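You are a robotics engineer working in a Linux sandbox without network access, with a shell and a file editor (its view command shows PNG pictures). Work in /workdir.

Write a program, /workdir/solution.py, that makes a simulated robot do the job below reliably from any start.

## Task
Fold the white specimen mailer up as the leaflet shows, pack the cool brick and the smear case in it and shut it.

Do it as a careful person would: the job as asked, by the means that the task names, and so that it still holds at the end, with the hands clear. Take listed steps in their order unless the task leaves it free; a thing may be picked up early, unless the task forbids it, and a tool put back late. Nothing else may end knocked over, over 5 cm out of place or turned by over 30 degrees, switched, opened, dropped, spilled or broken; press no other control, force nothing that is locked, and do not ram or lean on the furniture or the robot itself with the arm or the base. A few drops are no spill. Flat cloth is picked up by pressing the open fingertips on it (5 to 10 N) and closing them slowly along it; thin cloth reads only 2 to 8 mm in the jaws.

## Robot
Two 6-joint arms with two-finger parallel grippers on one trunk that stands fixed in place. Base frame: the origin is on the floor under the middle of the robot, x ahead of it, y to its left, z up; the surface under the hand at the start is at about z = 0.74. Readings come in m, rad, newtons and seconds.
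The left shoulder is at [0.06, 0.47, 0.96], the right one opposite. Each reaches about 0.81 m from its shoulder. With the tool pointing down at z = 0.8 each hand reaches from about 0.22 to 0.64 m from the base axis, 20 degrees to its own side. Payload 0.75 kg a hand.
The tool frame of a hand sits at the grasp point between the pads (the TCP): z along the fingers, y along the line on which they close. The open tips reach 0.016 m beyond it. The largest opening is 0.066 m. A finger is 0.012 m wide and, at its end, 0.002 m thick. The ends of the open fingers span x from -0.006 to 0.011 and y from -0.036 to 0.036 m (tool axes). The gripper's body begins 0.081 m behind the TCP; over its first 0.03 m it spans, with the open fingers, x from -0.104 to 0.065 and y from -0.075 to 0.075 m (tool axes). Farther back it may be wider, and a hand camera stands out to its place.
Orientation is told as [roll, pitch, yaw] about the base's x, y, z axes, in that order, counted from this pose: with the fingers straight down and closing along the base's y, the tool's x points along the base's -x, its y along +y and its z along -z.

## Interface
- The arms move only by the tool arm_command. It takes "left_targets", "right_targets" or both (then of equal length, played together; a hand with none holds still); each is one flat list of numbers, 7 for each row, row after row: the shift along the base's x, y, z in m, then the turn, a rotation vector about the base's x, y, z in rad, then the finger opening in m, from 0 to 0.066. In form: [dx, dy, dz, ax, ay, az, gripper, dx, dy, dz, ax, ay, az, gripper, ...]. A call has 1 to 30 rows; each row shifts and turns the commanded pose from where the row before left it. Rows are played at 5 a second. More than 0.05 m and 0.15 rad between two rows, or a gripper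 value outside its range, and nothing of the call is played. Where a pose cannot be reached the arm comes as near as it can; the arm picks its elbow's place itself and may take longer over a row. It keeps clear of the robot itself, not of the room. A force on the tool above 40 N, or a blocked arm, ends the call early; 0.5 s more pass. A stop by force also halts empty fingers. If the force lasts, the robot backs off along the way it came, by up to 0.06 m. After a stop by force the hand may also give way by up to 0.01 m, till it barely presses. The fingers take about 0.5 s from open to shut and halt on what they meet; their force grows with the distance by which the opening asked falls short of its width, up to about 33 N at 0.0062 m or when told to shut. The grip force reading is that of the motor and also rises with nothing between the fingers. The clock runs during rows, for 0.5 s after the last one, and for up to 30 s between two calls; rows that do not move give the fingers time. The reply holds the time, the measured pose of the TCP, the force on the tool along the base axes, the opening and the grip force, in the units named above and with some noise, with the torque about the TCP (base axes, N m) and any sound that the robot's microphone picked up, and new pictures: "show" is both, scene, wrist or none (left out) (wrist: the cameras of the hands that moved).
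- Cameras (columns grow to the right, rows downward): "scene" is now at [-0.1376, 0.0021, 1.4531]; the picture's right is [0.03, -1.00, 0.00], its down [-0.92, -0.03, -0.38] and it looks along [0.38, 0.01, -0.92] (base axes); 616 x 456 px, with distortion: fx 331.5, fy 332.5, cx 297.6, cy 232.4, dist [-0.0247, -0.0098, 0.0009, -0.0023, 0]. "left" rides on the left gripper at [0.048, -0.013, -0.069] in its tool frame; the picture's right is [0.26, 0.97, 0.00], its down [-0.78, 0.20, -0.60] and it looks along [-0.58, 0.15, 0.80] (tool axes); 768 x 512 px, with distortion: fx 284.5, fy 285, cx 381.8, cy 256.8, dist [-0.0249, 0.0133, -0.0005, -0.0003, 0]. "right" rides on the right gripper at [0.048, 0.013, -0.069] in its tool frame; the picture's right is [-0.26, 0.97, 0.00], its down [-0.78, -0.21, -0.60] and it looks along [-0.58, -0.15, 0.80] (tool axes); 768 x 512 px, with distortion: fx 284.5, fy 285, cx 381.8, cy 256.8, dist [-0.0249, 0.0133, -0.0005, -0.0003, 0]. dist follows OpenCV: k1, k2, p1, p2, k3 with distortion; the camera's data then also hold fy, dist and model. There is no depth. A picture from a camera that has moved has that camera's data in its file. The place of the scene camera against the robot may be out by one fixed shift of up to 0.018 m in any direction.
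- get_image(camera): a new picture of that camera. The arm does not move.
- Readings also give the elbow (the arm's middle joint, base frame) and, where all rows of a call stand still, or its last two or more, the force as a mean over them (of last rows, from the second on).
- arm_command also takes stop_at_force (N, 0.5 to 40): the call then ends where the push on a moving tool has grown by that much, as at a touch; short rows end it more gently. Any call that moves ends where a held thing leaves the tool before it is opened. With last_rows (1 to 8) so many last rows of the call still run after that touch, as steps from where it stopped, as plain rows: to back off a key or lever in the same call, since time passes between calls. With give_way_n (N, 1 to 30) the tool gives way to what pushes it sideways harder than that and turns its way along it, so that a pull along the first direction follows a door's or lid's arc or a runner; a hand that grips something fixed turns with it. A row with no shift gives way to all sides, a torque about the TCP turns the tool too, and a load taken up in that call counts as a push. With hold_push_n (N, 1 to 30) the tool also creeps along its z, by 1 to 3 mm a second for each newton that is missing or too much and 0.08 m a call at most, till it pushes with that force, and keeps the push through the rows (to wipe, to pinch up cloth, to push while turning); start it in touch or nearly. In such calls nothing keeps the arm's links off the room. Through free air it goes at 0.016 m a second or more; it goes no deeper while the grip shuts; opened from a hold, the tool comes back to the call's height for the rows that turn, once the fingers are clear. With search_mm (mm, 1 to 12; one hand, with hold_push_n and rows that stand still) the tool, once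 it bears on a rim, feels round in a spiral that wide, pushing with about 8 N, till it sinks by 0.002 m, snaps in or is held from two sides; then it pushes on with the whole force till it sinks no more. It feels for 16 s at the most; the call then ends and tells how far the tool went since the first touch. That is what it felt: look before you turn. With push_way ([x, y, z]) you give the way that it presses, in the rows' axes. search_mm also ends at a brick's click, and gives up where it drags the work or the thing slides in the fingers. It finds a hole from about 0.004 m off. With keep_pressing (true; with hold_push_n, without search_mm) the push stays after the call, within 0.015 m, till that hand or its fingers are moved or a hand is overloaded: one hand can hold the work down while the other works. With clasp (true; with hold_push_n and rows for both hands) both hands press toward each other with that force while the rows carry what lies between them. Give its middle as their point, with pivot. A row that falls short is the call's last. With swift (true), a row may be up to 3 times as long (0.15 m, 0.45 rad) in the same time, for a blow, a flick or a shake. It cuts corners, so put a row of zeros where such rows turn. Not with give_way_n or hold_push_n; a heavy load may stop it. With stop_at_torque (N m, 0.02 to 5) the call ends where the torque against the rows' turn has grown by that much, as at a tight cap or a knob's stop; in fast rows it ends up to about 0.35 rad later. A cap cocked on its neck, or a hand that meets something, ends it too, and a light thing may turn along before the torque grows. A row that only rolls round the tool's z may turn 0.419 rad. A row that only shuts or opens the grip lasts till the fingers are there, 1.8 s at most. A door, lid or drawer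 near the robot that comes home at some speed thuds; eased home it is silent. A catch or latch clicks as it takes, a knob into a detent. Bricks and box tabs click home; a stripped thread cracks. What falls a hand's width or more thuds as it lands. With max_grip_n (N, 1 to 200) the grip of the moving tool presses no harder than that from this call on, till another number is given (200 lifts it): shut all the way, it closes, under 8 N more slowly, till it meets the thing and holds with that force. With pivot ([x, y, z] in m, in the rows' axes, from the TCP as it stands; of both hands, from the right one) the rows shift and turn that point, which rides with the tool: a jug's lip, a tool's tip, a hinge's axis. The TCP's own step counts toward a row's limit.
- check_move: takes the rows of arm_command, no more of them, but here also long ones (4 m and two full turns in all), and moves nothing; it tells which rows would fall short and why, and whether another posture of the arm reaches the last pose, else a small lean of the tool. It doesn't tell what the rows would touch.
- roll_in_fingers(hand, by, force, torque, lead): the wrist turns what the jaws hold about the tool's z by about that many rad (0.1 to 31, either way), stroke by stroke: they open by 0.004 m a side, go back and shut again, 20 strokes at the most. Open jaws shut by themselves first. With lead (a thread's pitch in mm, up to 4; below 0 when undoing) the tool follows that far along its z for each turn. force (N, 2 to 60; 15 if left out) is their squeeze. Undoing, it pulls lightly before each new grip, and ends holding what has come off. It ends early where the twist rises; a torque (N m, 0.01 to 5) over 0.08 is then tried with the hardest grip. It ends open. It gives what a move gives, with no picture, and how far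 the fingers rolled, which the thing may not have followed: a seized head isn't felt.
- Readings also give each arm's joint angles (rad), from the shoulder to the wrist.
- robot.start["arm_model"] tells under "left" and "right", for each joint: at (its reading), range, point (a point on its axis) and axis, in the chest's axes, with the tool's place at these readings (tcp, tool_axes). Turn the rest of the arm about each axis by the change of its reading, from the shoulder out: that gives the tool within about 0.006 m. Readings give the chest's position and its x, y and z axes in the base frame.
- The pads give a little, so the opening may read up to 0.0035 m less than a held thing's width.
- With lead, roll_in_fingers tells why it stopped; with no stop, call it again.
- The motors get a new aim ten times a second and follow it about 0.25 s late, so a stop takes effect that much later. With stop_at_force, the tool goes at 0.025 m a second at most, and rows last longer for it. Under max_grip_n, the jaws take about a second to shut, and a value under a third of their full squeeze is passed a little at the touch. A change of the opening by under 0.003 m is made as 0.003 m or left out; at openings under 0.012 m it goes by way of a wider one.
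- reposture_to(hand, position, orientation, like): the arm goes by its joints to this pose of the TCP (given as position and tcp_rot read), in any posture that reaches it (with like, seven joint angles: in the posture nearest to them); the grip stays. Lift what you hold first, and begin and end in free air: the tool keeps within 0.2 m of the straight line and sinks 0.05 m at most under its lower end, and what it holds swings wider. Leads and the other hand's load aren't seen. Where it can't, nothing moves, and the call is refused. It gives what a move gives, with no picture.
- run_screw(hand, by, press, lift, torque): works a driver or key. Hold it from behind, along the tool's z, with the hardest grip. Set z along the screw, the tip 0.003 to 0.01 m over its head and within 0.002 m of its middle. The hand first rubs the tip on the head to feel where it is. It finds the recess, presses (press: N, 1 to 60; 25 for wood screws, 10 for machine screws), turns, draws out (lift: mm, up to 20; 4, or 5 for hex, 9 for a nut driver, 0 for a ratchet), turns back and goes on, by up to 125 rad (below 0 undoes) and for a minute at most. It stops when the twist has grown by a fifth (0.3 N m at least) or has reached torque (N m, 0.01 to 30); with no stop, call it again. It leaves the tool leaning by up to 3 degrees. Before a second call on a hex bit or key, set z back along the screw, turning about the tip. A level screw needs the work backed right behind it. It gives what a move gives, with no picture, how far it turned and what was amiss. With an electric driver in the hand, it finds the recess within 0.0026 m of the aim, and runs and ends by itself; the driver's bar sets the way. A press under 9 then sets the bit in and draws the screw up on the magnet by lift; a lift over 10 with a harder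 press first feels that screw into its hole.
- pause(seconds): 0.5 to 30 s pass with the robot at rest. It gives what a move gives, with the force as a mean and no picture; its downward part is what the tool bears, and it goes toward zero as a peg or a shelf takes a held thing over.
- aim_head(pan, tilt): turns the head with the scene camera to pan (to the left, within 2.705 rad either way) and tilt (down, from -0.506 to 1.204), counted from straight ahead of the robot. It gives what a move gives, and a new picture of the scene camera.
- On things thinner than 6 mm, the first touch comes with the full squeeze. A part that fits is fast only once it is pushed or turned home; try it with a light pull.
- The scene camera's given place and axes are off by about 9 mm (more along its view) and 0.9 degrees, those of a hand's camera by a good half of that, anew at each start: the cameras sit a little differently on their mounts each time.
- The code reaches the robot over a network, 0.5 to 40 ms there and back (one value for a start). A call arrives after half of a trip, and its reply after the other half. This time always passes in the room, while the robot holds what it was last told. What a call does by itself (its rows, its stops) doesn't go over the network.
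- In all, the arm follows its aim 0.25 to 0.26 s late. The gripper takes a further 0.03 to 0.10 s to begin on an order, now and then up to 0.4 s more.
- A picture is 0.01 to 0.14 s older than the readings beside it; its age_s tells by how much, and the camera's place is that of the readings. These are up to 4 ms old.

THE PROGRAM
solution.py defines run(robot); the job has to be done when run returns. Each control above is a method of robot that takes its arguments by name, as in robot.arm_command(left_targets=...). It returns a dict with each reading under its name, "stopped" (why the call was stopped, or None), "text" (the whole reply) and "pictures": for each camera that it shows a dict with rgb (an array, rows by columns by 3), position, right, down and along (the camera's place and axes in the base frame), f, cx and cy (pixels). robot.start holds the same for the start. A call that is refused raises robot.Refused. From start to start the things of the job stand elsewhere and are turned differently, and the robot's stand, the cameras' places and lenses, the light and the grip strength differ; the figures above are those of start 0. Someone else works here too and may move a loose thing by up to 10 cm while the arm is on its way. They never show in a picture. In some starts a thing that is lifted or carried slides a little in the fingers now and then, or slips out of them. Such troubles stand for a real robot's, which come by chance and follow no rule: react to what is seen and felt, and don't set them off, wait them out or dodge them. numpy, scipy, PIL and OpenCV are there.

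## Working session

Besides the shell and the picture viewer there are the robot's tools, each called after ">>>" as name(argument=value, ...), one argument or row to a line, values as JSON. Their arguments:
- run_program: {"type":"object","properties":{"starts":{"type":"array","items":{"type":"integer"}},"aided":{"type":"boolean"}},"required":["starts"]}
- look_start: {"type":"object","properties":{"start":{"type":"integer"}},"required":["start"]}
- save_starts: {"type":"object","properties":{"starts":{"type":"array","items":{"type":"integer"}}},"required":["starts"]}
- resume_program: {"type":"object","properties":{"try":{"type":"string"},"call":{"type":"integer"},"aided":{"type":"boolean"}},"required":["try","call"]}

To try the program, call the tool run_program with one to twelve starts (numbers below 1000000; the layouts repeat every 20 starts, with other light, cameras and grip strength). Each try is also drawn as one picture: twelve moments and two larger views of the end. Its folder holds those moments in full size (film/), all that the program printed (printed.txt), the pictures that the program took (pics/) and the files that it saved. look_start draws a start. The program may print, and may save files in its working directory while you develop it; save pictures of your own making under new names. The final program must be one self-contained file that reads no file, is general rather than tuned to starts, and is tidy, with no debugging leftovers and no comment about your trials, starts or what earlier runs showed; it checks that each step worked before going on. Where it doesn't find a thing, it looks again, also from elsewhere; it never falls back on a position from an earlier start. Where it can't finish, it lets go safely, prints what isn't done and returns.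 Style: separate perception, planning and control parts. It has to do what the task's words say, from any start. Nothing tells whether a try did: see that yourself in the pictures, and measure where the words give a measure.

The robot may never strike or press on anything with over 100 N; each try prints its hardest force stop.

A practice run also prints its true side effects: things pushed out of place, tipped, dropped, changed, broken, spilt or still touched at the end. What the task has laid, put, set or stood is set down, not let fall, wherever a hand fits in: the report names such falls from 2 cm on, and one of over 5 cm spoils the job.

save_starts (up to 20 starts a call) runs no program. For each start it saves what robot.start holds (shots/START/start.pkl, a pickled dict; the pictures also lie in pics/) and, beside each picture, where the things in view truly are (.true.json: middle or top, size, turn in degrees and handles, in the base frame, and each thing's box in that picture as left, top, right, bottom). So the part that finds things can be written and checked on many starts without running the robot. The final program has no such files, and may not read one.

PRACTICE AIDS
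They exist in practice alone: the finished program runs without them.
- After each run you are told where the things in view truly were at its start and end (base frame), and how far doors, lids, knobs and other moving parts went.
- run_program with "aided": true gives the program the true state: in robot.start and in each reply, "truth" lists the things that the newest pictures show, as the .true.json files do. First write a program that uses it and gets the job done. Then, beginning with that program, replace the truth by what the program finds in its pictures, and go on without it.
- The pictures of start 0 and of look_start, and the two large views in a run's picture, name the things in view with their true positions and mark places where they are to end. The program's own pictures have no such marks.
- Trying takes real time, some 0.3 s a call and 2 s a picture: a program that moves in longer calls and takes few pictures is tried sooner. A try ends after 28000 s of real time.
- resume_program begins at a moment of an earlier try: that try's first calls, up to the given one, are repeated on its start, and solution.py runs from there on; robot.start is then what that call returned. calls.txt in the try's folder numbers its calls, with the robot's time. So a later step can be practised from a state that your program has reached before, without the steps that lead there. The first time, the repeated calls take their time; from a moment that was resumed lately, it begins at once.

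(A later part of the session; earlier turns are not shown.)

```bash
cd /workdir && wc -l src/*.py dev/*.py && cat src/f_fold.py
```

```text
   366 src/a_geometry.py
   267 src/b_perception.py
   293 src/b_track.py
   236 src/c_control.py
   252 src/d_plan.py
   331 src/e_job.py
   566 src/f_fold.py
   108 src/g_job.py
    20 dev/base0.py
    10 dev/build.py
    11 dev/calls.py
    14 dev/cam0.py
    66 dev/clear.py
    91 dev/dry.py
     5 dev/ed.py
    67 dev/fit0.py
    16 dev/it.py
    16 dev/kin0.py
    33 dev/kin1.py
   190 dev/lib.py
    12 dev/log.py
    15 dev/probe.py
    14 dev/rec.py
    12 dev/sheet.py
     3 dev/stub.py
    30 dev/sv.py
    10 dev/tri.py
    14 dev/vlid.py
    12 dev/vlid2.py
     6 dev/vlid3.py
    11 dev/vt.py
    15 dev/x_roll.py
  3112 total


# ======================================================================================
# The folds
# ======================================================================================

PRYING_PLACE = (0.305, 0.02, np.radians(-15))
FOLDING_PLACE = (0.405, 0.0, 0.0)
CLOSING_PLACE = (0.39, 0.0, 0.0)
WALLS = ("front", "back", "lid")


class Folder(Workbench):
    """One attempt at each fold. Card keeps about 0.6 of a bend, so all creases are bent far beyond square."""

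    presses = 0    # on the side wall that was last rolled in

    # ---- moving the mailer ----

    def inspect(self, *creases):
        """Stands back and measures; again if the mailer is found far from where it was thought to be."""
        for _ in range(3):
            expected = self.mailer.pose
            try:
                self.stand_back(*HANDS)
            except Setback:
                self.withdraw()
                with suppress(Setback):
                    self.park()
                    self.stand_back(*HANDS)
            with suppress(Setback):
                self.measure(*creases)
                if self.mailer.pose.near(expected, 0.04, 0.25):
                    return
        raise Unfinished("keep the mailer in view")

    def bring_to(self, place, distance=9 * MM, angle=0.06):
        goal = table_pose(*place, self.mailer.pose.p[2])
        for _ in range(4):
            if self.mailer.pose.near(goal, distance, angle):
                return
            if self.angles["left outer"] < 10:
                self.drag(goal)
            else:
                self.carry(goal)
            self.inspect()

    def drag(self, goal):
        """Drags the mailer with a fingertip of each hand."""
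        start = self.mailer.pose
        spots = {hand: easiest(self.room(hand, but=self.mailer), [start, goal], dragging_poses(hand, self.angles), 0.0)
                 for hand in HANDS}
        if None in spots.values():
            raise Setback("the mailer lies out of reach")
        for hand in HANDS:
            self.move(hand, (start @ spots[hand]).shifted(mm(0, 0, 25)), 0.0)
        self.confirm_place()
        rises = self.land({hand: start @ spots[hand] for hand in HANDS}, 7)
        spots = {hand: spot.shifted((0, 0, rises[hand])) for hand, spot in spots.items()}
        pulls = {hand: 3 * unit((goal @ spot).p - (start @ spot).p) for hand, spot in spots.items()}
        self.rig.follow({hand: [start.toward(goal, share) @ spots[hand] for share in (0.02, 0.33, 0.66, 1, 1)] for hand in HANDS},
                        step=5 * MM, pushes={hand: [pulls[hand] + (0, 0, -7)] * 4 + [(0, 0, -4)] for hand in HANDS})
        self.mailer.pose = goal
        self.lift_off(*HANDS)

    def carry(self, goal):
        """Slides the mailer by its finished right wall."""
        grip = self.pinch_wall("right")
        self.rig.follow({"right": [self.mailer.pose.toward(goal, share) @ grip for share in (0.5, 1)]}, step=4 * MM)
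        self.mailer.pose = goal
        self.let_go_wall("right")

    # ---- front and back walls ----

    def crease_back(self):
        """Gets the lid off the table, then bends the back wall up by the lid's right wing.

        The lid is measured while the base is held down: a slightly creased blank can rock over onto its lid.
        """
        self.bring_to(PRYING_PLACE)
        self.hold("left", -8, 10, attitude(-5, 22, 90), force=11)
        for _ in range(6):
            self.stand_back("right")
            self.measure("back", "lid")
            if (panel_poses(self.angles)["right wing"] @ mm(170, -136, 0))[2] > 9 * MM:
                break
            self.pry_lid()
        else:
            raise Setback("the lid stays on the table")
        self.scoop_wing()
        self.lead("right", [wing_pinch(back, 6, twist) for back, twist in ((45, 10), (55, 25), (65, 30), (78, 30))], 6)
        self.angles.update(back=40, lid=6)
        self.wait(8)
        self.lead("right", [wing_pinch(60, 6, 10), wing_pinch(45, 6)], 6)
        self.leave_wing()
        self.lift_off("left")

    def pry_lid(self):
        """Buckles the lid up by pushing on the rim of its right wing, so that the wing stays off the table."""
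        R, spot, outward = attitude(8, -22, 70), mm(211, -108, 0), rot_z(-0.34)[:, 0]
        corner = lowest_corner(R, OPEN, (1, 0, 0))

        def rim(back):
            return panel_poses({"back": back, "lid": min(0.8 * back, 10 + 0.2 * back)})["lid"] @ spot

        beside = placed(spot + 6 * MM * outward, R, corner)
        self.move("right", self.mailer.pose @ beside.shifted(mm(0, 0, 30)), OPEN)
        rise = self.land({"right": self.mailer.pose @ beside}, 3)["right"]

        def follow_rim(knots, step, weight=0):
            self.lead_braced("right", [placed(rim(back) + (0, 0, rise), R, corner) for back, _ in knots], step,
                             [force * unit(mm(56.5, -40, 0) - rim(back)) - (0, 0, weight) for back, force in knots])

        follow_rim([(0, 8)] * 2, 2, 3.5)
        follow_rim([(3, 8), (6, 8), (10, 8), (15, 7), (20, 6), (26, 5), (32, 4), (38, 3)], 6)
        self.note("pried")
        self.wait(4)
        follow_rim([(30, 1), (22, 0), (14, 0)], 8)
        self.slide("right", *(mm((0, 0, 0), (22, -8, 0), (25, -45, 0)) @ self.mailer.pose.R.T))
        self.angles.update(back=10, lid=2)

    def scoop_wing(self):
        """Scoops the raised wing up with the lower finger and pinches it."""
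        def tip(v, z):
            return placed(mm(178, v, z), attitude(0, -58, 0), mm(3.5, -33, 16.5))

        self.move("right", self.mailer.pose @ tip(-175, 25), OPEN)
        self.lead("right", [tip(-165, 9), tip(-150, 4.5)], 5, free=True)
        self.lead("right", [tip(-123, 4.5)], 5)
        scoop = [(5, 12, 5, 17, 25, 66), (12, 15, 8, 20, 15, 66), (20, 18, 10, 25, 8, 66), (26, 18, 10, 30, 0, 26),
                 (32, 16, 8, 30, 0, 8)]
        self.lead("right", [wing_pinch(back, lid, 0, wing, 0, depth, ramp, width * MM)
                            for back, lid, wing, depth, ramp, width in scoop], 5, openings=[row[-1] * MM for row in scoop])
        self.pinch("right")

    def reach_wing(self):
        """Brings the open right hand beside the lid's right wing; gives the pose that has the wing between the jaws."""
        back, lid = self.angles["back"], self.angles["lid"]
        around = wing_pinch(back, lid, ramp=np.interp(back + lid, (45, 65), (25, 0)), opening=0.0)
        self.move("right", self.mailer.pose @ around.shifted(mm(0, -55, 0)), 0.06)
        return around

    def pinch_wing(self, around):
        back, lid = self.angles["back"], self.angles["lid"]
        self.lead("right", [around], 8, free=True)
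        self.lead("right", [wing_pinch(max(back, 52), lid, opening=0.0)], 6, openings=[0.012])
        self.pinch("right")

    def leave_wing(self):
        self.rig.grip({"right": 0.062})
        self.slide("right", *(mm((0, -45, 0), (-30, -70, 40)) @ self.mailer.pose.R.T))

    def hold_flap(self, harder):
        self.hold("left", 0, 175, attitude(0, 28, 90), OPEN, 17 + harder / 2)

    def crease_front(self):
        """Holds the front wall on the table and tips the rest of the mailer up, which creases that wall."""
        self.bring_to(FOLDING_PLACE)
        around = self.reach_wing()
        self.hold("left", -78, -20, attitude(-22, 10, -90))
        self.pinch_wing(around)
        self.lead("right", [wing_pinch(44, 6, twist, front=front)
                            for front, twist in ((10, 5), (20, 5), (35, 10), (45, 10), (53, 12), (63, 12))], 8)
        self.note("tipped")
        self.wait(12)
        self.lead("right", [wing_pinch(44, 6, front=front) for front in (55, 45, 35)], 8)
        self.lift_off("left")
        self.angles["front"] = 38
        self.move("left", rpy_pose((0.30, 0.30, 0.98), 0, 0, -1.2))
        self.lead("right", [wing_pinch(back, 6, front=front) for front, back in ((25, 44), (12, 46), (0, 49))], 8)
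        self.angles.update(front=32, back=42)
        self.leave_wing()

    def press_home(self, hand, pose, push):
        """Presses till the hand has sunk to the pose, since card gives way slowly, and lets the crease take."""
        for harder in np.arange(1.0, 2.3, 0.12):
            self.lead(hand, [pose], 2, [harder * np.array(push)])
            self.wait(1.5)
            if self.trail(hand)[2] < 1.5 * MM:
                break
        self.note("home", harder)
        self.lead(hand, [pose], 2, [0.6 * harder * np.array(push)])
        self.wait(8)

    def fold_back(self, further):
        """Presses the back wall far over with the upright lid."""
        self.bring_to(FOLDING_PLACE)
        around = self.reach_wing()
        self.hold_flap(further)
        self.pinch_wing(around)
        self.lead("right", [wing_pinch(*row) for row in ((70, 6, 5), (100, 6, 16), (120, -2, 28))
                            if row[0] > min(self.angles["back"], 110)], 7)
        self.check_pinch("right")
        self.angles.update({"back": 87, "lid": -25, "left back ear": -18, "right back ear": -18})
        knots = [(127, -17, 20, 12), (134, -35, 10, 9), (141, -50, 5, 7)]
        self.lead("right", [wing_pinch(*row[:3]) for row in knots], 3, [(0, 0, -row[3]) for row in knots])
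        self.press_home("right", wing_pinch(156 + further / 2, -55, 11 + further / 2), (0, 0, -8))
        self.lead("right", [wing_pinch(*row) for row in ((135, -47), (110, -38))], 8)
        self.leave_wing()
        self.lift_off("left")

    def fold_front(self, further):
        """Pushes the front wall far over."""
        self.bring_to(FOLDING_PLACE)
        self.hold_flap(further)
        start = self.angles["front"]
        first = front_push(start, -16, 0.056)
        self.move("right", self.mailer.pose @ first.shifted(mm(-8, 0, 25)), 0.056)
        self.lead("right", [first.shifted(mm(-8, 0, 0)), first.shifted(mm(-2, 0, 0))], 6, free=True)
        knots = [(angle, -18, 0.056, 4, angle) for angle in (36, 50, 65, 80, 95) if angle > start]
        knots += [(110, -22, 0.05, 4, 115), (125, -25, 0.04, 5, 135), (138, -28, 0.035, 8, 152)]
        self.lead("right", [front_push(*row[:3]) for row in knots], 5,
                  [force * rot_y(np.radians(way))[:, 2] for *_, force, way in knots], [row[2] for row in knots])
        self.angles.update({"front": 88, "left front ear": -13, "right front ear": -13})
        self.press_home("right", front_push(150 + further, -28, 0.035), (2.6, 0, -9.7))
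        self.lead("right", [front_push(*row, 0.035) for row in ((125, -25), (110, -22), (95, -20), (75, -20))], 10)
        self.slide("right", mm(0, 0, 40))
        self.lift_off("left")

    def square_walls(self, further):
        """Nudges the walls upright again: folding the ears in leaves them leaning out."""
        self.bring_to(FOLDING_PLACE, 13 * MM, 0.08)
        self.hold_flap(further)
        if self.angles["front"] < 87:
            first = front_push(self.angles["front"] - 5, -12, 0.05)
            self.move("right", self.mailer.pose @ first.shifted(mm(-5, 0, 25)), 0.05)
            self.lead("right", [first.shifted(mm(-5, 0, 0))], 6, free=True)
            self.lead("right", [front_push(93 + further, -12, 0.05)], 3, [(1.5, 0, 0)])
            self.lead("right", [first, first.shifted(mm(0, 0, 30))], 8, free=True)
            self.angles["front"] = 89
        if self.angles["back"] < 87:
            lid = self.angles["lid"]
            self.lead("right", [self.reach_wing()], 8, free=True)
            self.lead("right", [wing_pinch(94 + further, lid + 12, opening=0.06)], 4)
            self.lead("right", [wing_pinch(90, lid, opening=0.0)], 8, free=True)
            self.angles["back"] = 88
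            self.leave_wing()
        self.lift_off("left")

    # ---- ears ----

    # Where the fingertip touches an ear, and rows of: the ear's angle, the hand's lean toward u and outward, its yaw.
    EAR_SWEEPS = {
        "back": ((78, 139), [(-38, 12, 54, 90), (-10, 3, 48, 90), (25, -6, 42, 90), (50, -14, 26, 85), (75, -24, 12, 80),
                             (100, -31, 5, 85), (130, -33, 3, 90), (156, -33, 3, 90)]),
        "front": ((-80, 140), [(-38, 2, 45, 90), (30, 0, 45, 90), (70, 0, 38, 90), (100, 0, 22, 90), (130, 0, 8, 90),
                               (159, 0, 3, 90)]),
    }

    def fold_ears(self, hand, further):
        self.bring_to(FOLDING_PLACE)
        other, s = OTHER[hand], -SIDE[hand]
        self.hold(other, 0, 120 * s, attitude(0, 28 * s, 90 * s), OPEN, 16)
        for wall in ("back", "front"):
            if self.angles[f"{hand} {wall} ear"] < 85:
                self.fold_ear(hand, wall, further)
        self.lift_off(other)

    def fold_ear(self, hand, wall, further):
        """Sweeps an ear far in with a fingertip."""
        s, ear = SIDE[hand], f"{hand} {wall} ear"
        (u, v), knots = self.EAR_SWEEPS[wall]

        def touch(angle, lean_u, lean_v, yaw):
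            return against({**self.angles, wall: 87, ear: angle}, ear, (u, s * v), attitude(lean_u, s * lean_v, -s * yaw))

        deepest, *last = knots[-1]
        path = [touch(*row) for row in between(knots, 3)[:-1] if row[0] > self.angles[ear] - 36]
        self.move(hand, self.mailer.pose @ path[0] @ Pose(mm(0, 0, -40)), 0.0)
        self.lead(hand, path[:1], 8, free=True)
        self.lead(hand, path[1:] + [touch(deepest + further, *last)], 5)
        self.angles[ear] = 90
        self.wait(10)
        self.lead(hand, [touch(135, *last), touch(110, *last), touch(110, *last) @ Pose(mm(0, 0, -50))], 10, free=True)

    # ---- side walls ----

    def hold_base(self, hand):
        self.bring_to(FOLDING_PLACE, 13 * MM, 0.08)
        s = SIDE[hand]
        self.hold(hand, -16, 37 * s, attitude(0, 19 * s, 90 * s))

    def pry_flap(self, hand):
        """Buckles a side flap up by pushing on its end, so that the end stays off the table."""
        s, inner = SIDE[hand], f"{hand} inner"
        out, R = np.array([0, s, 0.0]), attitude(0, 18 * s, 0)

        def rim(outer, rest):
            return under_edge(flap_angles(hand, outer, rest / 2, rest / 2), inner, (0, s * 220.4), R, 0.04, out)

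        def push(outer, rest):
            return 7 * unit(s * mm(0, 98, 0) - rim(outer, rest) @ lowest_corner(R, 0.04, out))

        self.hold_base(OTHER[hand])
        beside = self.mailer.pose @ rim(0, 0).shifted(7 * MM * out)
        self.move(hand, beside.shifted(mm(0, 0, 20)), 0.04)
        level = (0, 0, self.land({hand: beside}, 3)[hand])
        self.lead_braced(hand, [rim(0, 0).shifted(level)] * 3, 2, [(0, -7 * s, -2)])
        arc = ((2, 3), (4, 9), (6, 16), (5, 24), (3, 32), (1, 40), (0, 48))
        self.lead_braced(hand, [rim(*row).shifted(level) for row in arc], 3, [push(*row) for row in arc])
        self.angles.update(flap_angles(hand, 0, 8, 10))
        self.wait(3)
        self.note("pried")
        self.lead_braced(hand, [rim(*arc[-1])] * 2, 6, [(0, 0, 0)])
        self.slide(hand, self.mailer.pose.R @ (0.03 * out))
        self.lift_off(OTHER[hand])

    def raise_flap(self, hand):
        """Slips a finger under the flap's end and lifts the outer wall up against the ears."""
        s, inner = SIDE[hand], f"{hand} inner"
        out, R = np.array([0, s, 0.0]), attitude(0, 42 * s, 0)

        def tip(v, z):
            return placed(mm(0, s * v, z), R, lowest_corner(R, 0.04, out))

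        def touch(*angles):
            return against(flap_angles(hand, *angles), inner, (-5, s * 208), R, 0.04, out)

        self.hold_base(OTHER[hand])
        self.move(hand, self.mailer.pose @ tip(240, 25), 0.04)
        self.lead(hand, [tip(231, 9), tip(228, 4)], 4, free=True)
        self.lead(hand, [tip(205, 4)], 3, [-2 * out])
        self.lead(hand, [touch(*row) for row in ((5, 18, 6), (20, 20, 8), (40, 21, 9), (55, 21, 9), (70, 21, 9), (85, 21, 9),
                                                 (90, 26, 12), (90, 36, 15))], 7)
        self.angles.update(flap_angles(hand, 48, 14, 16))
        self.wait(5)
        self.lead(hand, [touch(*row) for row in ((85, 24, 7), (60, 22, 5), (35, 18, 3))], 12, free=True)
        self.draw_back(hand, 0.03)
        self.lift_off(OTHER[hand])

    def is_rolled(self, hand):
        return self.angles[f"{hand} outer"] > 82 and (self.has_clicked() or self.angles[f"{hand} inner"] > 85)

    def is_latched(self, hand):
        return self.is_rolled(hand) and self.presses > (0 if self.has_clicked() else 2)

    def close_side(self, hand):
        """Rolls a side flap in; once it is in, latches it."""
        if self.is_rolled(hand):
            return self.latch_flap(hand)
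        self.presses = 0
        self.rig.sounds.clear()
        if self.angles["front"] < 85 or self.angles["back"] < 83:
            self.square_walls(0)
            self.inspect(*WALLS)
        self.hold_base(OTHER[hand])
        self.roll_flap(hand)
        self.hook_flap(hand)

    def roll_flap(self, hand):
        """Rolls the inner wall over and down with one finger while the other backs the outer wall.

        On the way the finger presses the wall's narrow top square, which would else lift the tabs off their slots.
        """
        s, outer, inner = SIDE[hand], f"{hand} outer", f"{hand} inner"
        inward = np.array([0, -s, 0.0])

        def touch(*row):
            R = attitude(-18, s * row[3], 0)
            return against(flap_angles(hand, *row[:3]), inner, (-12, s * 208), R, 0.056, inward)

        def astride(v, z, outside, lean=0):
            R = attitude(np.interp(lean, (10, 25), (-18, -10)), s * lean, 0)
            opening = (outside - v) * MM / np.cos(np.radians(lean))
            return placed(mm(-12, s * v, z), R, lowest_corner(R, opening, inward)), opening

        def roll(knots):
            poses, openings = zip(*[astride(*row[:4]) for row in knots])
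            self.lead(hand, poses, 2, [push * inward - (0, 0, weight) for *_, weight, push in knots], openings)

        if self.angles[inner] < 40:
            path = [touch(*row) for row in ((35, 18, 3, 15), (60, 24, 8, 15), (88, 25, 9, 15), (90, 38, 15, 15),
                                            (90, 55, 15, 15), (90, 70, 15, 15))]
            self.move(hand, self.mailer.pose @ path[0].shifted(mm(0, 0, 25)), 0.056)
            self.lead(hand, path[:1], 8, free=True)
            self.lead(hand, path[1:], 6)
            self.note("level")
        else:
            pose, opening = astride(50, 64, 101, 18)
            pose = panel_poses({outer: 90})[outer].inverse() @ pose
            walls = [panel_poses({outer: angle})[outer] for angle in np.linspace(min(self.angles[outer], 80) - 8, 90, 5)]
            self.move(hand, self.mailer.pose @ walls[0] @ pose @ Pose(mm(0, 0, -45)), opening)
            self.lead(hand, [walls[0] @ pose], 6)
            self.note("astride")
            self.lead(hand, [wall @ pose for wall in walls], 4, [0.6 * k * wall.R[:, 2] for k, wall in enumerate(walls)])
            self.note("upright")
        roll([(48, 63, 100.6, 15, 1, 0), (66, 63, 100, 38, 2, 1), (80, 61, 100, 60, 3, 3), (80, 56, 100, 60, 10, 3),
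              (80, 54, 104, 60, 16, 2)])
        self.angles.update(flap_angles(hand, 52, 45, 55))
        self.wait(5)
        self.note("squared")
        roll([(80, 52, 102, 54, 12, 1), (79, 44, 101, 35, 8, 1), (79, 32, 101, 22, 4, 0)])
        self.wait(3)
        self.note("half")
        roll([(77, 18, 101, 10, 2, 0), (76, 14, 101, 0, 2, 0), (87, 12, 100, 0, 0, 0)])
        self.angles.update(flap_angles(hand, 90, 81, 99))
        self.note("down")

    def has_clicked(self):
        return self.rig.sounds.count("click") >= 2

    def hook_flap(self, hand):
        """Grips the double wall and rocks the hand inward, which shears the inner wall's tabs down into their slots."""
        self.lead(hand, [wall_grip(hand, 33)], 6, openings=[0.016], free=True)
        self.rig.grip({hand: 0.0}, max_grip_n=20)
        self.note("gripped")
        self.lift_off(OTHER[hand])
        self.stand_back(OTHER[hand])
        for _ in range(4):
            self.rig.grip({hand: 0.0}, max_grip_n=30)
            self.lead(hand, [wall_grip(hand, 33, rock) for rock in (0, 12, 24)], 2, [(0, 0, -10)])
            self.note("rocked")
            self.relax(hand)
            if self.has_clicked():
                break
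            self.rig.grip({hand: self.rig.arms[hand].width + 5 * MM})
            self.lead(hand, [wall_grip(hand, 33)], 4, openings=[0.014], free=True)
        self.rig.grip({hand: 0.03}, max_grip_n=200)
        self.lead(hand, [wall_grip(hand, 45), wall_grip(hand, 85)], 10, openings=[0.036], free=True)

    def latch_flap(self, hand):
        """Presses on the inner wall's top till both tabs have clicked."""
        self.bear_on_wall(hand, 0, 80, 62)
        self.presses += 1
        for force in (14, 17, 20, 23, 26):
            self.note("pressed")
            if self.rig.arms[hand].force[2] > 27 or (force > 20 and self.has_clicked()):
                break
            self.rig.follow({hand: [self.rig.goal(hand)] * 3}, pushes={hand: np.outer((2, 1, 0), (0, 0, 1)) - (0, 0, force)})
        self.leave_wall(hand)

    # ---- packing ----

    def set_aside(self, item):
        """Moves an item out of the room that the folding needs."""
        self.pick(item)
        hand = item.hand
        others = [other.pose.p for other in self.items if other.pose is not None]
        spots = [table_pose(x, 0.44 * SIDE[hand], turn, self.mailer.pose.p[2])
                 for x in (0.36, 0.30, 0.44, 0.50) for turn in np.radians(np.arange(0, 360, 30))]
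        spot = max((spot for spot in spots if all(np.linalg.norm(spot.p - p) > 0.11 for p in others)),
                   key=lambda spot: min(0.4, *(ease(hand, (spot @ item.grip).shifted((0, 0, z))) for z in (0, 0.08)))
                   - 0.02 * (spot @ item.grip).gap(self.rig.tool(hand))[1] - abs(spot.p[0] - 0.36))
        self.slide(hand, mm(0, 0, 35))
        self.move(hand, (spot @ item.grip).shifted(mm(0, 0, 30)))
        self.set_down(item, spot)

    def pack(self, item):
        """Lays an item in the middle of the mailer, on what is in there already, with its length from side to side."""
        self.pick(item)
        hand = item.hand
        self.slide(hand, mm(0, 0, 85))
        self.check_load(hand, item)
        self.stand_back(OTHER[hand])
        self.measure()
        u, v, level = -MM, 0.0, CARD
        for below in filter(self.is_packed, self.items):
            u, v = np.clip((self.mailer.pose.inverse() @ below.pose.p)[:2], mm(-7, -20), mm(5, 20))
            level += below.size[2]
        spot = max((table_pose(u, v, turn, level) for turn in (-np.pi / 2, np.pi / 2)),
                   key=lambda spot: -SIDE[hand] * (spot @ item.grip).R[1, 2])
        tool = spot @ item.grip
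        self.approach(hand, tool.shifted(mm(-8, 0, 85)), None)
        self.check_load(hand, item)
        self.lead(hand, [tool.shifted(mm(-4, 0, 45)), tool.shifted(mm(0, 0, 18))], 8, free=True)
        self.set_down(item, self.mailer.pose @ spot)

    def is_packed(self, item):
        return item.pose is not None and (np.abs(self.mailer.pose.inverse() @ item.pose.p)[:2] < mm(42, 62)).all()

    # ---- the lid ----

    def turn_flap(self, hand, name, grip, deepest, rest):
        """Pinches a flap of the lid with the hand at `grip` (in the flat blank) and turns it about its crease."""
        def pinch(angle):
            return panel_poses({**self.angles, name: angle})[name] @ grip

        start, away = max(self.angles[name], 22), Pose(mm(0, 0, -55))
        self.move(hand, self.mailer.pose @ pinch(start) @ away, 0.06)
        self.lead(hand, [pinch(start)], 8, free=True)
        self.pinch(hand)
        self.lead(hand, [pinch(angle) for angle in np.linspace(start, deepest, 9)[1:]], 8)
        self.angles[name] = rest
        self.wait(6)
        self.lead(hand, [pinch(angle) for angle in np.linspace(deepest, rest, 4)[1:]], 10)
        self.rig.grip({hand: 0.03})
        self.lead(hand, [pinch(rest) @ away], 10, free=True)

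    def hold_wall(self, hand):
        self.bring_to(CLOSING_PLACE, 11 * MM)
        self.lead(hand, [self.pinch_wall(hand)], 2, [(0, 0, -8)])

    def fold_tuck(self, further):
        self.hold_wall("left")
        grip = placed(mm(243, -50, 1.4), rot_z(np.radians(24)) @ attitude(0, -90, 180))
        self.turn_flap("right", "tuck", grip, 115 + further, 66)
        self.let_go_wall("left")

    def fold_wing(self, hand, further):
        """Turns a wing in, then squeezes it far over toward the lid."""
        s, wing = SIDE[hand], f"{hand} wing"
        self.hold_wall(OTHER[hand])
        R = attitude(0, 90 * s, 0)
        if self.angles[wing] < 50:
            self.turn_flap(hand, wing, placed(mm(162, s * 111, 1.4), rot_z(np.radians(-35 * s)) @ R), 104, 58)
        lid = panel_poses(self.angles)["lid"]

        def pad(v, z, opening):
            return lid @ placed(mm(178, s * v, z), R, TIP + (0, np.sign(R[2, 1]) * opening * MM / 2, 0))

        def go(knots, step, free=False):
            self.lead(hand, [pad(*row) for row in knots], step, openings=[row[2] * MM for row in knots], free=free)

        squeezed = 2 + 49.4 * np.sin(np.radians(157 + further))
        self.move(hand, self.mailer.pose @ pad(150, 26, 60), 0.06)
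        go([(125, 26, 60)], 8, True)
        go([(105, 28, 60), (92, 34, 60), (78, 36, 56), (50, 33, 45), (36, 31, 38)], 5)
        go([(36, squeezed, squeezed)], 3)
        self.angles[wing] = 91
        self.wait(6)
        go([(36, 45, 48), (45, 61, 66), (45, 61, 66), (150, 61, 66)], 8, True)
        self.let_go_wall(OTHER[hand])

    def shut_lid(self):
        """Pulls the lid down with one finger while the other turns the tuck flap in behind the front wall."""
        def hand_attitude(lid, tilt):
            return rot_y(np.radians(-tilt)) @ attitude(0, np.interp(lid, (0, 50), (35, 6)), -90)

        def pull(lid, tilt, opening=OPEN):
            return against({**self.angles, "lid": lid}, "lid", (212, 0), hand_attitude(lid, tilt), opening, (1, 0, 0))

        def astride(lid, tuck, depth):
            poses = panel_poses({**self.angles, "lid": lid, "tuck": tuck})
            behind, before = poses["lid"] @ mm(210, 0, 0), poses["tuck"] @ mm(TUCK_U / MM + depth, 0, 0)
            across = behind - before
            R, opening = hand_attitude(lid, np.degrees(np.arctan2(across[2], across[0]))), np.linalg.norm(across)
            return placed(before, R, lowest_corner(R, opening, (-1, 0, 0))), opening

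        self.bring_to(CLOSING_PLACE, 11 * MM)
        self.bear_on_wall("right", -5, 90.5, 75)
        start = self.angles["lid"]
        first = pull(start - 10, 0)
        self.move("left", self.mailer.pose @ first @ Pose(mm(0, 0, -70)), OPEN)
        self.lead("left", [first], 8, free=True)
        self.angles["back"] = 89
        if start < 68:
            arc = [lid for lid in (0, 15, 30, 45) if lid > start] + [54]
            self.lead("left", [pull(lid, 0) for lid in arc], 6, [-2.3 * rot_y(np.radians(-lid))[:, 0] for lid in arc])
            self.angles["lid"] = 40
            self.note("pulled")
            poses, openings = zip(*[astride(54, *row) for row in ((66, 34), (85, 36), (100, 36), (116, 36))])
            self.lead("left", poses, 4, [(-1, 0, -2), (1, 0, -3), (1.5, 0, -3), (1.8, 0, -3)], openings)
            self.note("turned")
            push = self.insist("left")
            self.note("insisted", push)
            poses, openings = zip(*[astride(*row) for row in ((62, 114, 33), (70, 104, 27), (76, 94, 20))])
            self.lead("left", poses, 3, [push * (0.7, 0.7, 1), (0.5, 0, -2.5), (0, 0, -2)], openings)
            self.note("entered")
        self.lead("left", [pull(78, 20, 0.06), pull(82, 10, 0.06)], 5, [(0, 0, -1.5)], [0.06])
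        push = self.insist("left") * (1, 1, 0)
        self.note("low", push)
        self.angles.update(lid=90, tuck=88)
        self.lead("left", [pull(91, 5, 0.06)] * 2, 4, [push - (0, 0, 4), push - (0, 0, 10)])
        self.leave_wall("right")
        self.wait(3)
        self.lift_off("left")
```

```bash
cd /workdir && cat src/b_track.py
```

```text
# ---- following the mailer while it is folded ----

def lineage(name):
    return [] if name == "base" else [name] + lineage(PANELS[name].parent)


def edge_samples():
    """Points on all cut edges and creases: their panel's number, place, outward direction, and whether cut."""
    rows = []
    for number, (name, rim) in enumerate(rim_samples(5 * MM).items()):
        beyond = rim[:, :2] + 2.5 * MM * rim[:, 2:]
        joined = {other: inside_polygon(panel.outline, beyond) for other, panel in PANELS.items()}
        to_child = np.any([joined[other] & (PANELS[other].parent == name) for other in PANELS], 0)
        cut = ~joined.get(PANELS[name].parent, to_child)
        tab = (np.abs(rim[:, 3]) > 0.9) & (np.abs(np.abs(rim[:, 0]) - 0.03) < 0.014)
        vague = name.endswith("inner") & (tab | ~cut)
        rows.append(np.c_[np.full(len(rim), number), rim, cut][~to_child & ~vague])
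    rows = np.vstack(rows)
    level = np.zeros(len(rows))
    return rows[:, 0].astype(int), np.c_[rows[:, 1:3], level + CARD / 2], np.c_[rows[:, 3:5], level], rows[:, 5] > 0


EDGE_PANEL, EDGE_PLACE, EDGE_OUTWARD, EDGE_CUT = edge_samples()
EDGE_TURNS_WITH = {crease: np.array([crease in lineage(name) for name in PANELS])[EDGE_PANEL] for crease in CREASES}


def card_depth(panels, eye, rays):
    """How far along each unit ray from `eye` the nearest panel lies."""
    depth = np.full(len(rays), np.inf)
    for name, pose in panels.items():
        start, ways, outline = pose.inverse() @ eye, rays @ pose.R, PANELS[name].outline
        distance = (CARD / 2 - start[2]) / (ways[:, 2] + 1e-12)
        spots = start[:2] + distance[:, None] * ways[:, :2]
        hit = (distance > 0) & (distance < depth) & ((spots > outline.min(0)) & (spots < outline.max(0))).all(1)
        hit[hit] = inside_polygon(outline, spots[hit])
        depth[hit] = distance[hit]
    return depth


class Edges:
    """The mailer's edges that a view should show: steps from card to the background, brown lines amid card, and
    the groove of the unfolded tuck flap, which tells the lean of the lid before the white leaflet."""

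    def __init__(self, view, mailer, chosen=slice(None)):
        self.view, panels, eye = view, mailer.panels(), view.pose.p
        numbers = np.arange(len(EDGE_PANEL))[chosen]
        cut = EDGE_CUT[numbers]
        R = np.array([pose.R for pose in panels.values()])[EDGE_PANEL[numbers]]
        middle = np.array([pose.p for pose in panels.values()])[EDGE_PANEL[numbers]]
        middle += np.einsum("nij,nj->ni", R, EDGE_PLACE[numbers])
        outward = np.einsum("nij,nj->ni", R, EDGE_OUTWARD[numbers])
        distance = np.linalg.norm(middle - eye, axis=1, keepdims=True)
        sight, pixel = (middle - eye) / distance, distance / view.focal[0]
        facing = -R[:, :, 2] * np.sign(dots(R[:, :, 2], sight))[:, None]
        along = np.cross(facing, outward)
        across = np.cross(sight, along)
        across /= np.linalg.norm(across, axis=1, keepdims=True)

        beyond = middle + (CARD / 2 + 2.5 * pixel) * across - eye
        behind = card_depth(panels, eye, beyond / np.linalg.norm(beyond, axis=1, keepdims=True))
        line = np.isfinite(behind)
        groove = line & ~cut & EDGE_TURNS_WITH["tuck"][numbers] & (dots(R[:, :, 2], sight) < -0.3) & (mailer.angles["tuck"] < 30)
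        points = middle + (groove | ~line)[:, None] * CARD / 2 * np.where((groove | cut)[:, None], facing, across)
        pixels, normals = image_normals(view, points, along, across)
        width = cut * np.maximum(dots(view.project(points - CARD * facing) - pixels, normals), 0)
        seen = (np.minimum(card_depth(panels, eye, sight), behind) > distance[:, 0] - 4 * MM) & view.shows(points)
        seen &= groove | ~line | ((width > 1.3) & (behind > distance[:, 0] + 8 * MM))
        self.numbers, self.points, self.pixels, self.normals = numbers[seen], points[seen], pixels[seen], normals[seen]
        self.line, self.groove, self.width = line[seen], groove[seen], width[seen]
        fall = np.maximum(-sight[seen, 2], 1e-3)
        self.plain = self.line | (eye[0] + sight[seen, 0] * (eye[2] - TABLE_Z) / fall < LEAFLET_FOOT)

    def search(self, radius):
        """How far out each edge really lies, in pixels, and which were found."""
        if len(self.pixels) == 0:
            return np.zeros(0), np.zeros(0, bool)
        view, offsets = self.view, np.arange(-radius - 0.5, radius + 0.6, 0.5)
        tangent = self.normals[:, None, ::-1] * (1, -1)

        def colour(shift):
            pixels = self.pixels[:, None] + (offsets + np.reshape(shift, (-1, 1)))[..., None] * self.normals[:, None]
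            return sum(sample(view.rgb, pixels + k * tangent) for k in (-2, 0, 2)) / 3

        table, card = view.tints
        inner, outer = view.whiteness(colour(-1)), view.whiteness(colour(1))
        far = colour(self.width + 2.5)
        brown = warmth(colour(self.width / 2)) > card + 0.1
        step = (outer < 0.72 * inner) & (np.abs(warmth(colour(-2.5)) - card) < 0.2)
        step &= ((warmth(far) < (table + card) / 2) & (far[..., 2] > 0.3 * inner)) | (brown & (self.width > 1.5)[:, None])

        flanks = np.minimum(*(view.whiteness(colour(k * (self.width / 2 + 1))) for k in (-1, 1)))
        core = sum(colour(k * self.width / 3) for k in (-1, 0, 1)) / 3
        valley = (view.whiteness(core) < 0.7 * flanks) & (warmth(core) > card + 0.1)

        banks = [colour(k).sum(-1) for k in (-3, 3, 6)]
        dip = np.min(banks, 0) - core.sum(-1)
        faint = (core.sum(-1) > 0.8 * np.max(banks, 0)) & (np.abs(warmth(core) - card) < 0.2)

        kinds = [self.groove[:, None], self.line[:, None], True]
        strength = np.select(kinds, [dip, flanks - view.whiteness(core), inner - outer])
        offset, height = strongest_step(strength, np.select(kinds, [faint, valley, step], False), offsets, radius)
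        return offset, height > 12

    def support(self, radius, penalty):
        """Edges that are found count for the mailer's shape; plain ones that are missing count against it."""
        offset, found = self.search(radius)
        return np.where(found, 0.7 - 0.5 * np.minimum((offset / radius) ** 2, 1), -penalty * self.plain).sum()

    def share_found(self):
        return (self.search(2.0)[1] & self.plain).sum() / max(self.plain.sum(), 40)


CREASE_RANGES = {"front": (-3, 120), "back": (-3, 120), "lid": (-48, 96), "tuck": (-15, 111), "ear": (-42, 132),
                 "wing": (-24, 102), "outer": (0, 96), "inner": (0, 100)}
TOP_SHARE = 0.82    # the wall's narrow top is not seen by itself: it is taken to bend this much for each degree of the inner wall


def turned(mailer, crease, angle):
    top = {crease.replace("inner", "top"): TOP_SHARE * angle} if crease.endswith("inner") else {}
    return mailer.bent({crease: angle, **top})


def scan_crease(views, mailer, crease, reach):
    """The mailer with one crease turned to where the pictures show it."""
    kind, start = crease.split()[-1], mailer.angles[crease]
    angles = start + np.arange(-reach, reach + 1, 1.5 if kind == "inner" else 3.0)
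    angles = np.unique(np.clip(angles, *CREASE_RANGES[kind]))
    chosen = EDGE_PANEL == list(PANELS).index(crease) if kind == "outer" else EDGE_TURNS_WITH[crease]

    def evidence(shape, edges=slice(None), penalty=1.2):
        support = sum(Edges(view, shape, edges).support(3.0, penalty) for view in views)
        return support - 0.1 * penalty * abs(shape.angles[crease] - start)

    scores = np.array([evidence(turned(mailer, crease, angle), chosen, 0.3) for angle in angles])
    peaks = [k for k in np.argsort(-scores) if scores[k] == scores[max(k - 3, 0):k + 4].max()]
    shapes = [turned(mailer, crease, angles[k]) for k in peaks[:3]]
    if kind == "outer":
        shapes = [scan_crease(views, shape, crease.replace("outer", "inner"), reach) for shape in shapes]
    return max(shapes + [mailer], key=evidence)


def fit_mailer(views, mailer, creases, radii, chosen=slice(None)):
    """Adjusts the mailer's place, the given creases and, a little, the cameras' poses to the edges found."""
    count = 3 + len(creases)
    spread = np.r_[0.05, 0.05, 0.3, [0.2] * len(creases), np.tile([0.008] * 3 + [0.0015] * 3, len(views))]
    for radius in radii:
        panels, centre = mailer.panels(), mailer.pose.p
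        slopes, offsets, strayed = [], [], [np.zeros(count)]
        for k, view in enumerate(views):
            edges = Edges(view, mailer, chosen)
            offset, found = edges.search(max(radius / 2, 2) if view.camera == "scene" else radius)
            points, normals = edges.points[found], edges.normals[found]
            pull = np.stack([dots(view.project(points + 1e-4 * e) - edges.pixels[found], normals) / 1e-4 for e in np.eye(3)], 1)
            moment = np.cross(points - centre, pull)
            rows = np.zeros((len(points), len(spread)))
            rows[:, :3] = np.c_[pull[:, :2], moment[:, 2]]
            for column, crease in enumerate(creases, 3):
                pose, panel = panels[crease], PANELS[crease]
                rows[:, column] = np.cross(points - pose @ panel.pivot, pull) @ (pose.R @ panel.axis)
                rows[:, column] *= EDGE_TURNS_WITH[crease][edges.numbers[found]] * (1 + TOP_SHARE * crease.endswith("inner"))
            rows[:, count + 6 * k:count + 6 * k + 6] = -np.c_[moment, pull]
            moved = view.pose @ view.expected.inverse()
            strayed.append(np.r_[vec_rot(moved.R), moved @ centre - centre])
            slopes.append(rows)
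            offsets.append(offset[found])
        slopes, offsets, change = np.vstack(slopes), np.concatenate(offsets), np.zeros(len(spread))
        for scale in np.geomspace(radius, max(radius / 6, 0.5), 6):
            weights = 0.4 / (1 + ((offsets - slopes @ change) / scale) ** 2)
            change = np.linalg.solve(slopes.T * weights @ slopes + np.diag(spread ** -2),
                                     slopes.T @ (weights * offsets) - np.concatenate(strayed) / spread ** 2)
        mailer = Mailer(Pose(centre + (*change[:2], 0), rot_z(change[2]) @ mailer.pose.R), mailer.angles)
        for crease, turn in zip(creases, change[3:]):
            mailer = turned(mailer, crease, mailer.angles[crease] + np.degrees(turn))
        for view, six in zip(views, change[count:].reshape(-1, 6)):
            view.pose = Pose(centre) @ nudge(six) @ Pose(-centre) @ view.pose
    return mailer


def search_mailer(view, mailer, reach, turns):
    """The mailer moved to where its outline against the table fits a view best."""
    table, card = view.tints
    split, lit = (table + card) / 2, view.rgb.max(-1) > 50
    is_table, is_card = (np.float32(lit & mask) for mask in (warmth(view.rgb) < split, warmth(view.rgb) > split))
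    shifts = np.mgrid[-reach:reach + MM:5 * MM, -reach:reach + MM:5 * MM, 0:1].reshape(3, -1).T
    best = (-np.inf, mailer)
    for turn in turns:
        tried = Mailer(mailer.pose @ Pose(R=rot_z(turn)), mailer.angles)
        edges = Edges(view, tried, slice(None, None, 2))
        pixels, out = view.project(edges.points[~edges.line] + shifts[:, None]), 2.5 * edges.normals[~edges.line]
        if pixels.size:
            scores = (sample(is_card, pixels - out) * sample(is_table, pixels + out)).sum(1)
            scores -= 30 * np.linalg.norm(shifts, axis=1) + 3 * abs(turn)
            if scores.max() > best[0]:
                best = (scores.max(), Mailer(tried.pose.shifted(shifts[scores.argmax()]), mailer.angles))
    return best[1]


def locate_mailer(scene, mailer):
    """The mailer moved to where the scene camera shows it, or None if it does not."""
    best, most = None, 0.35
    for reach, widest in ((0.03, 12), (0.12, 36), (0.2, 72)):
        found = search_mailer(scene, mailer, reach, np.radians(np.arange(-widest, widest + 1, 4)))
        found = fit_mailer([scene], found, [], (8, 4, 4))
        share, scene.pose = Edges(scene, found).share_found(), scene.expected
        if share > most + 0.05:
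            best, most = found, share
        if most > 0.8 - 2 * (reach - 0.03):
            break
    return best


def refine_mailer(views, mailer, creases):
    """Where the mailer is and how the given creases stand, once its place is roughly known."""
    for view in views:
        view.pose = view.expected
    steady = ~np.any([EDGE_TURNS_WITH[crease] for crease in creases] + [np.zeros(len(EDGE_PANEL), bool)], 0)
    if sum(Edges(view, mailer, steady).plain.sum() for view in views) > 100:
        mailer = fit_mailer(views, mailer, [], (12, 8, 5), steady)
    for reach in (180, 18):
        for crease in creases:
            mailer = scan_crease(views, mailer, crease, reach)
        mailer = fit_mailer(views, mailer, creases, (8, 6, 4, 3, 2))
    return mailer


def track_mailer(views, guesses, creases):
    """The mailer as the views show it, the first being the scene camera's, and the share of its edges that they show.

    The guesses are tried in turn till one leads to a good fit: where the scene camera finds each, then where each was.
    """
    best, most = None, 0.0
    for search, enough in ((True, 0.85), (False, 0.72)):
        for guess in guesses:
            if most > enough:
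                break
            views[0].pose = views[0].expected
            start = (search and locate_mailer(views[0], guess)) or guess
            mailer = refine_mailer(views, start, sorted(creases, key=CREASES.index))
            share = np.mean([Edges(view, mailer).share_found() for view in views])
            if share > most:
                best, most = mailer, share
    return best, most


def shape_guesses(expected, before):
    """How the mailer may look after an attempt: as expected, halfway there, or as it was."""
    guesses = [expected]
    if max(abs(expected.angles[crease] - before[crease]) for crease in CREASES) > 5:
        for share in (0.65, 0.0):
            guesses.append(expected.bent({crease: angle + share * (expected.angles[crease] - angle)
                                          for crease, angle in before.items()}))
    return guesses


# ---- the things to be packed ----

def paint(rgb, item):
    """Where a top view has the item's colour."""
    if item.colour == "red":
        return rgb[..., 0] > 1.5 * rgb[..., 1:].max(-1) + 10
    warm, lit = warmth(rgb), rgb[..., 2] >= 0.55 * np.percentile(rgb[..., 2], 95)
    return lit & (warm < min(np.percentile(warm[lit], 35), -0.2) - 0.3)


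def locate_item(view, item, near, reach):
    """The pose of an item that lies flat within `reach` of a point at the level of its foot, or None."""
    cell, height = 1.5 * MM, item.size[2]
    us, vs = (np.arange(-r - 0.08, r + 0.08, cell) for r in np.broadcast_to(reach, 2))
    rgb = view.top_view(Pose(near), us, vs, height)
    painted = cv2.morphologyEx(np.uint8(paint(rgb, item)), cv2.MORPH_CLOSE, np.ones((9, 9), np.uint8))
    hulls = [cv2.convexHull(c) for c in cv2.findContours(painted, cv2.RETR_EXTERNAL, cv2.CHAIN_APPROX_SIMPLE)[0]]
    shares = np.array([cv2.contourArea(hull) for hull in hulls]) * cell ** 2 / np.prod(item.size[:2])
    if not ((shares > 0.2) & (shares < 2.2)).any():
        return None
    hull = hulls[np.argmin(np.abs(shares - 1.2))]
    seen = -np.float32(rgb[..., 2] > 0.5 * np.percentile(rgb[..., 2], 95))
    cv2.fillPoly(seen, [hull], 1.0)
    column, row = hull[:, 0].mean(0).round().astype(int)
    centre, half, play = near + (us[row], vs[column], 0), 50, 24
    seen = np.pad(seen, half + play)[row:row + 2 * (half + play) + 1, column:column + 2 * (half + play) + 1]
    eye, best = view.pose.p - centre, (-np.inf, None)
    for yaw in np.radians(np.arange(-90, 90, 1.5)):
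        corners = np.mgrid[-0.5:0.5:2j, -0.5:0.5:2j, 0:1:2j].reshape(3, -1).T * item.size @ rot_z(yaw).T
        corners = eye + (corners - eye) * (height - eye[2]) / (corners[:, 2:] - eye[2])
        shape = np.zeros((2 * half + 1, 2 * half + 1), np.float32)
        cv2.fillPoly(shape, [cv2.convexHull(np.int32(16 * (corners[:, 1::-1] / cell + half)))], 1.0, shift=4)
        scores = cv2.matchTemplate(seen, shape, cv2.TM_CCORR)
        if scores.max() > best[0]:
            shift = (np.argwhere(scores > scores.max() - 10).mean(0) - play) * cell
            best = (scores.max(), Pose(centre + (*shift, 0), rot_z(yaw)))
    return best[1]
```

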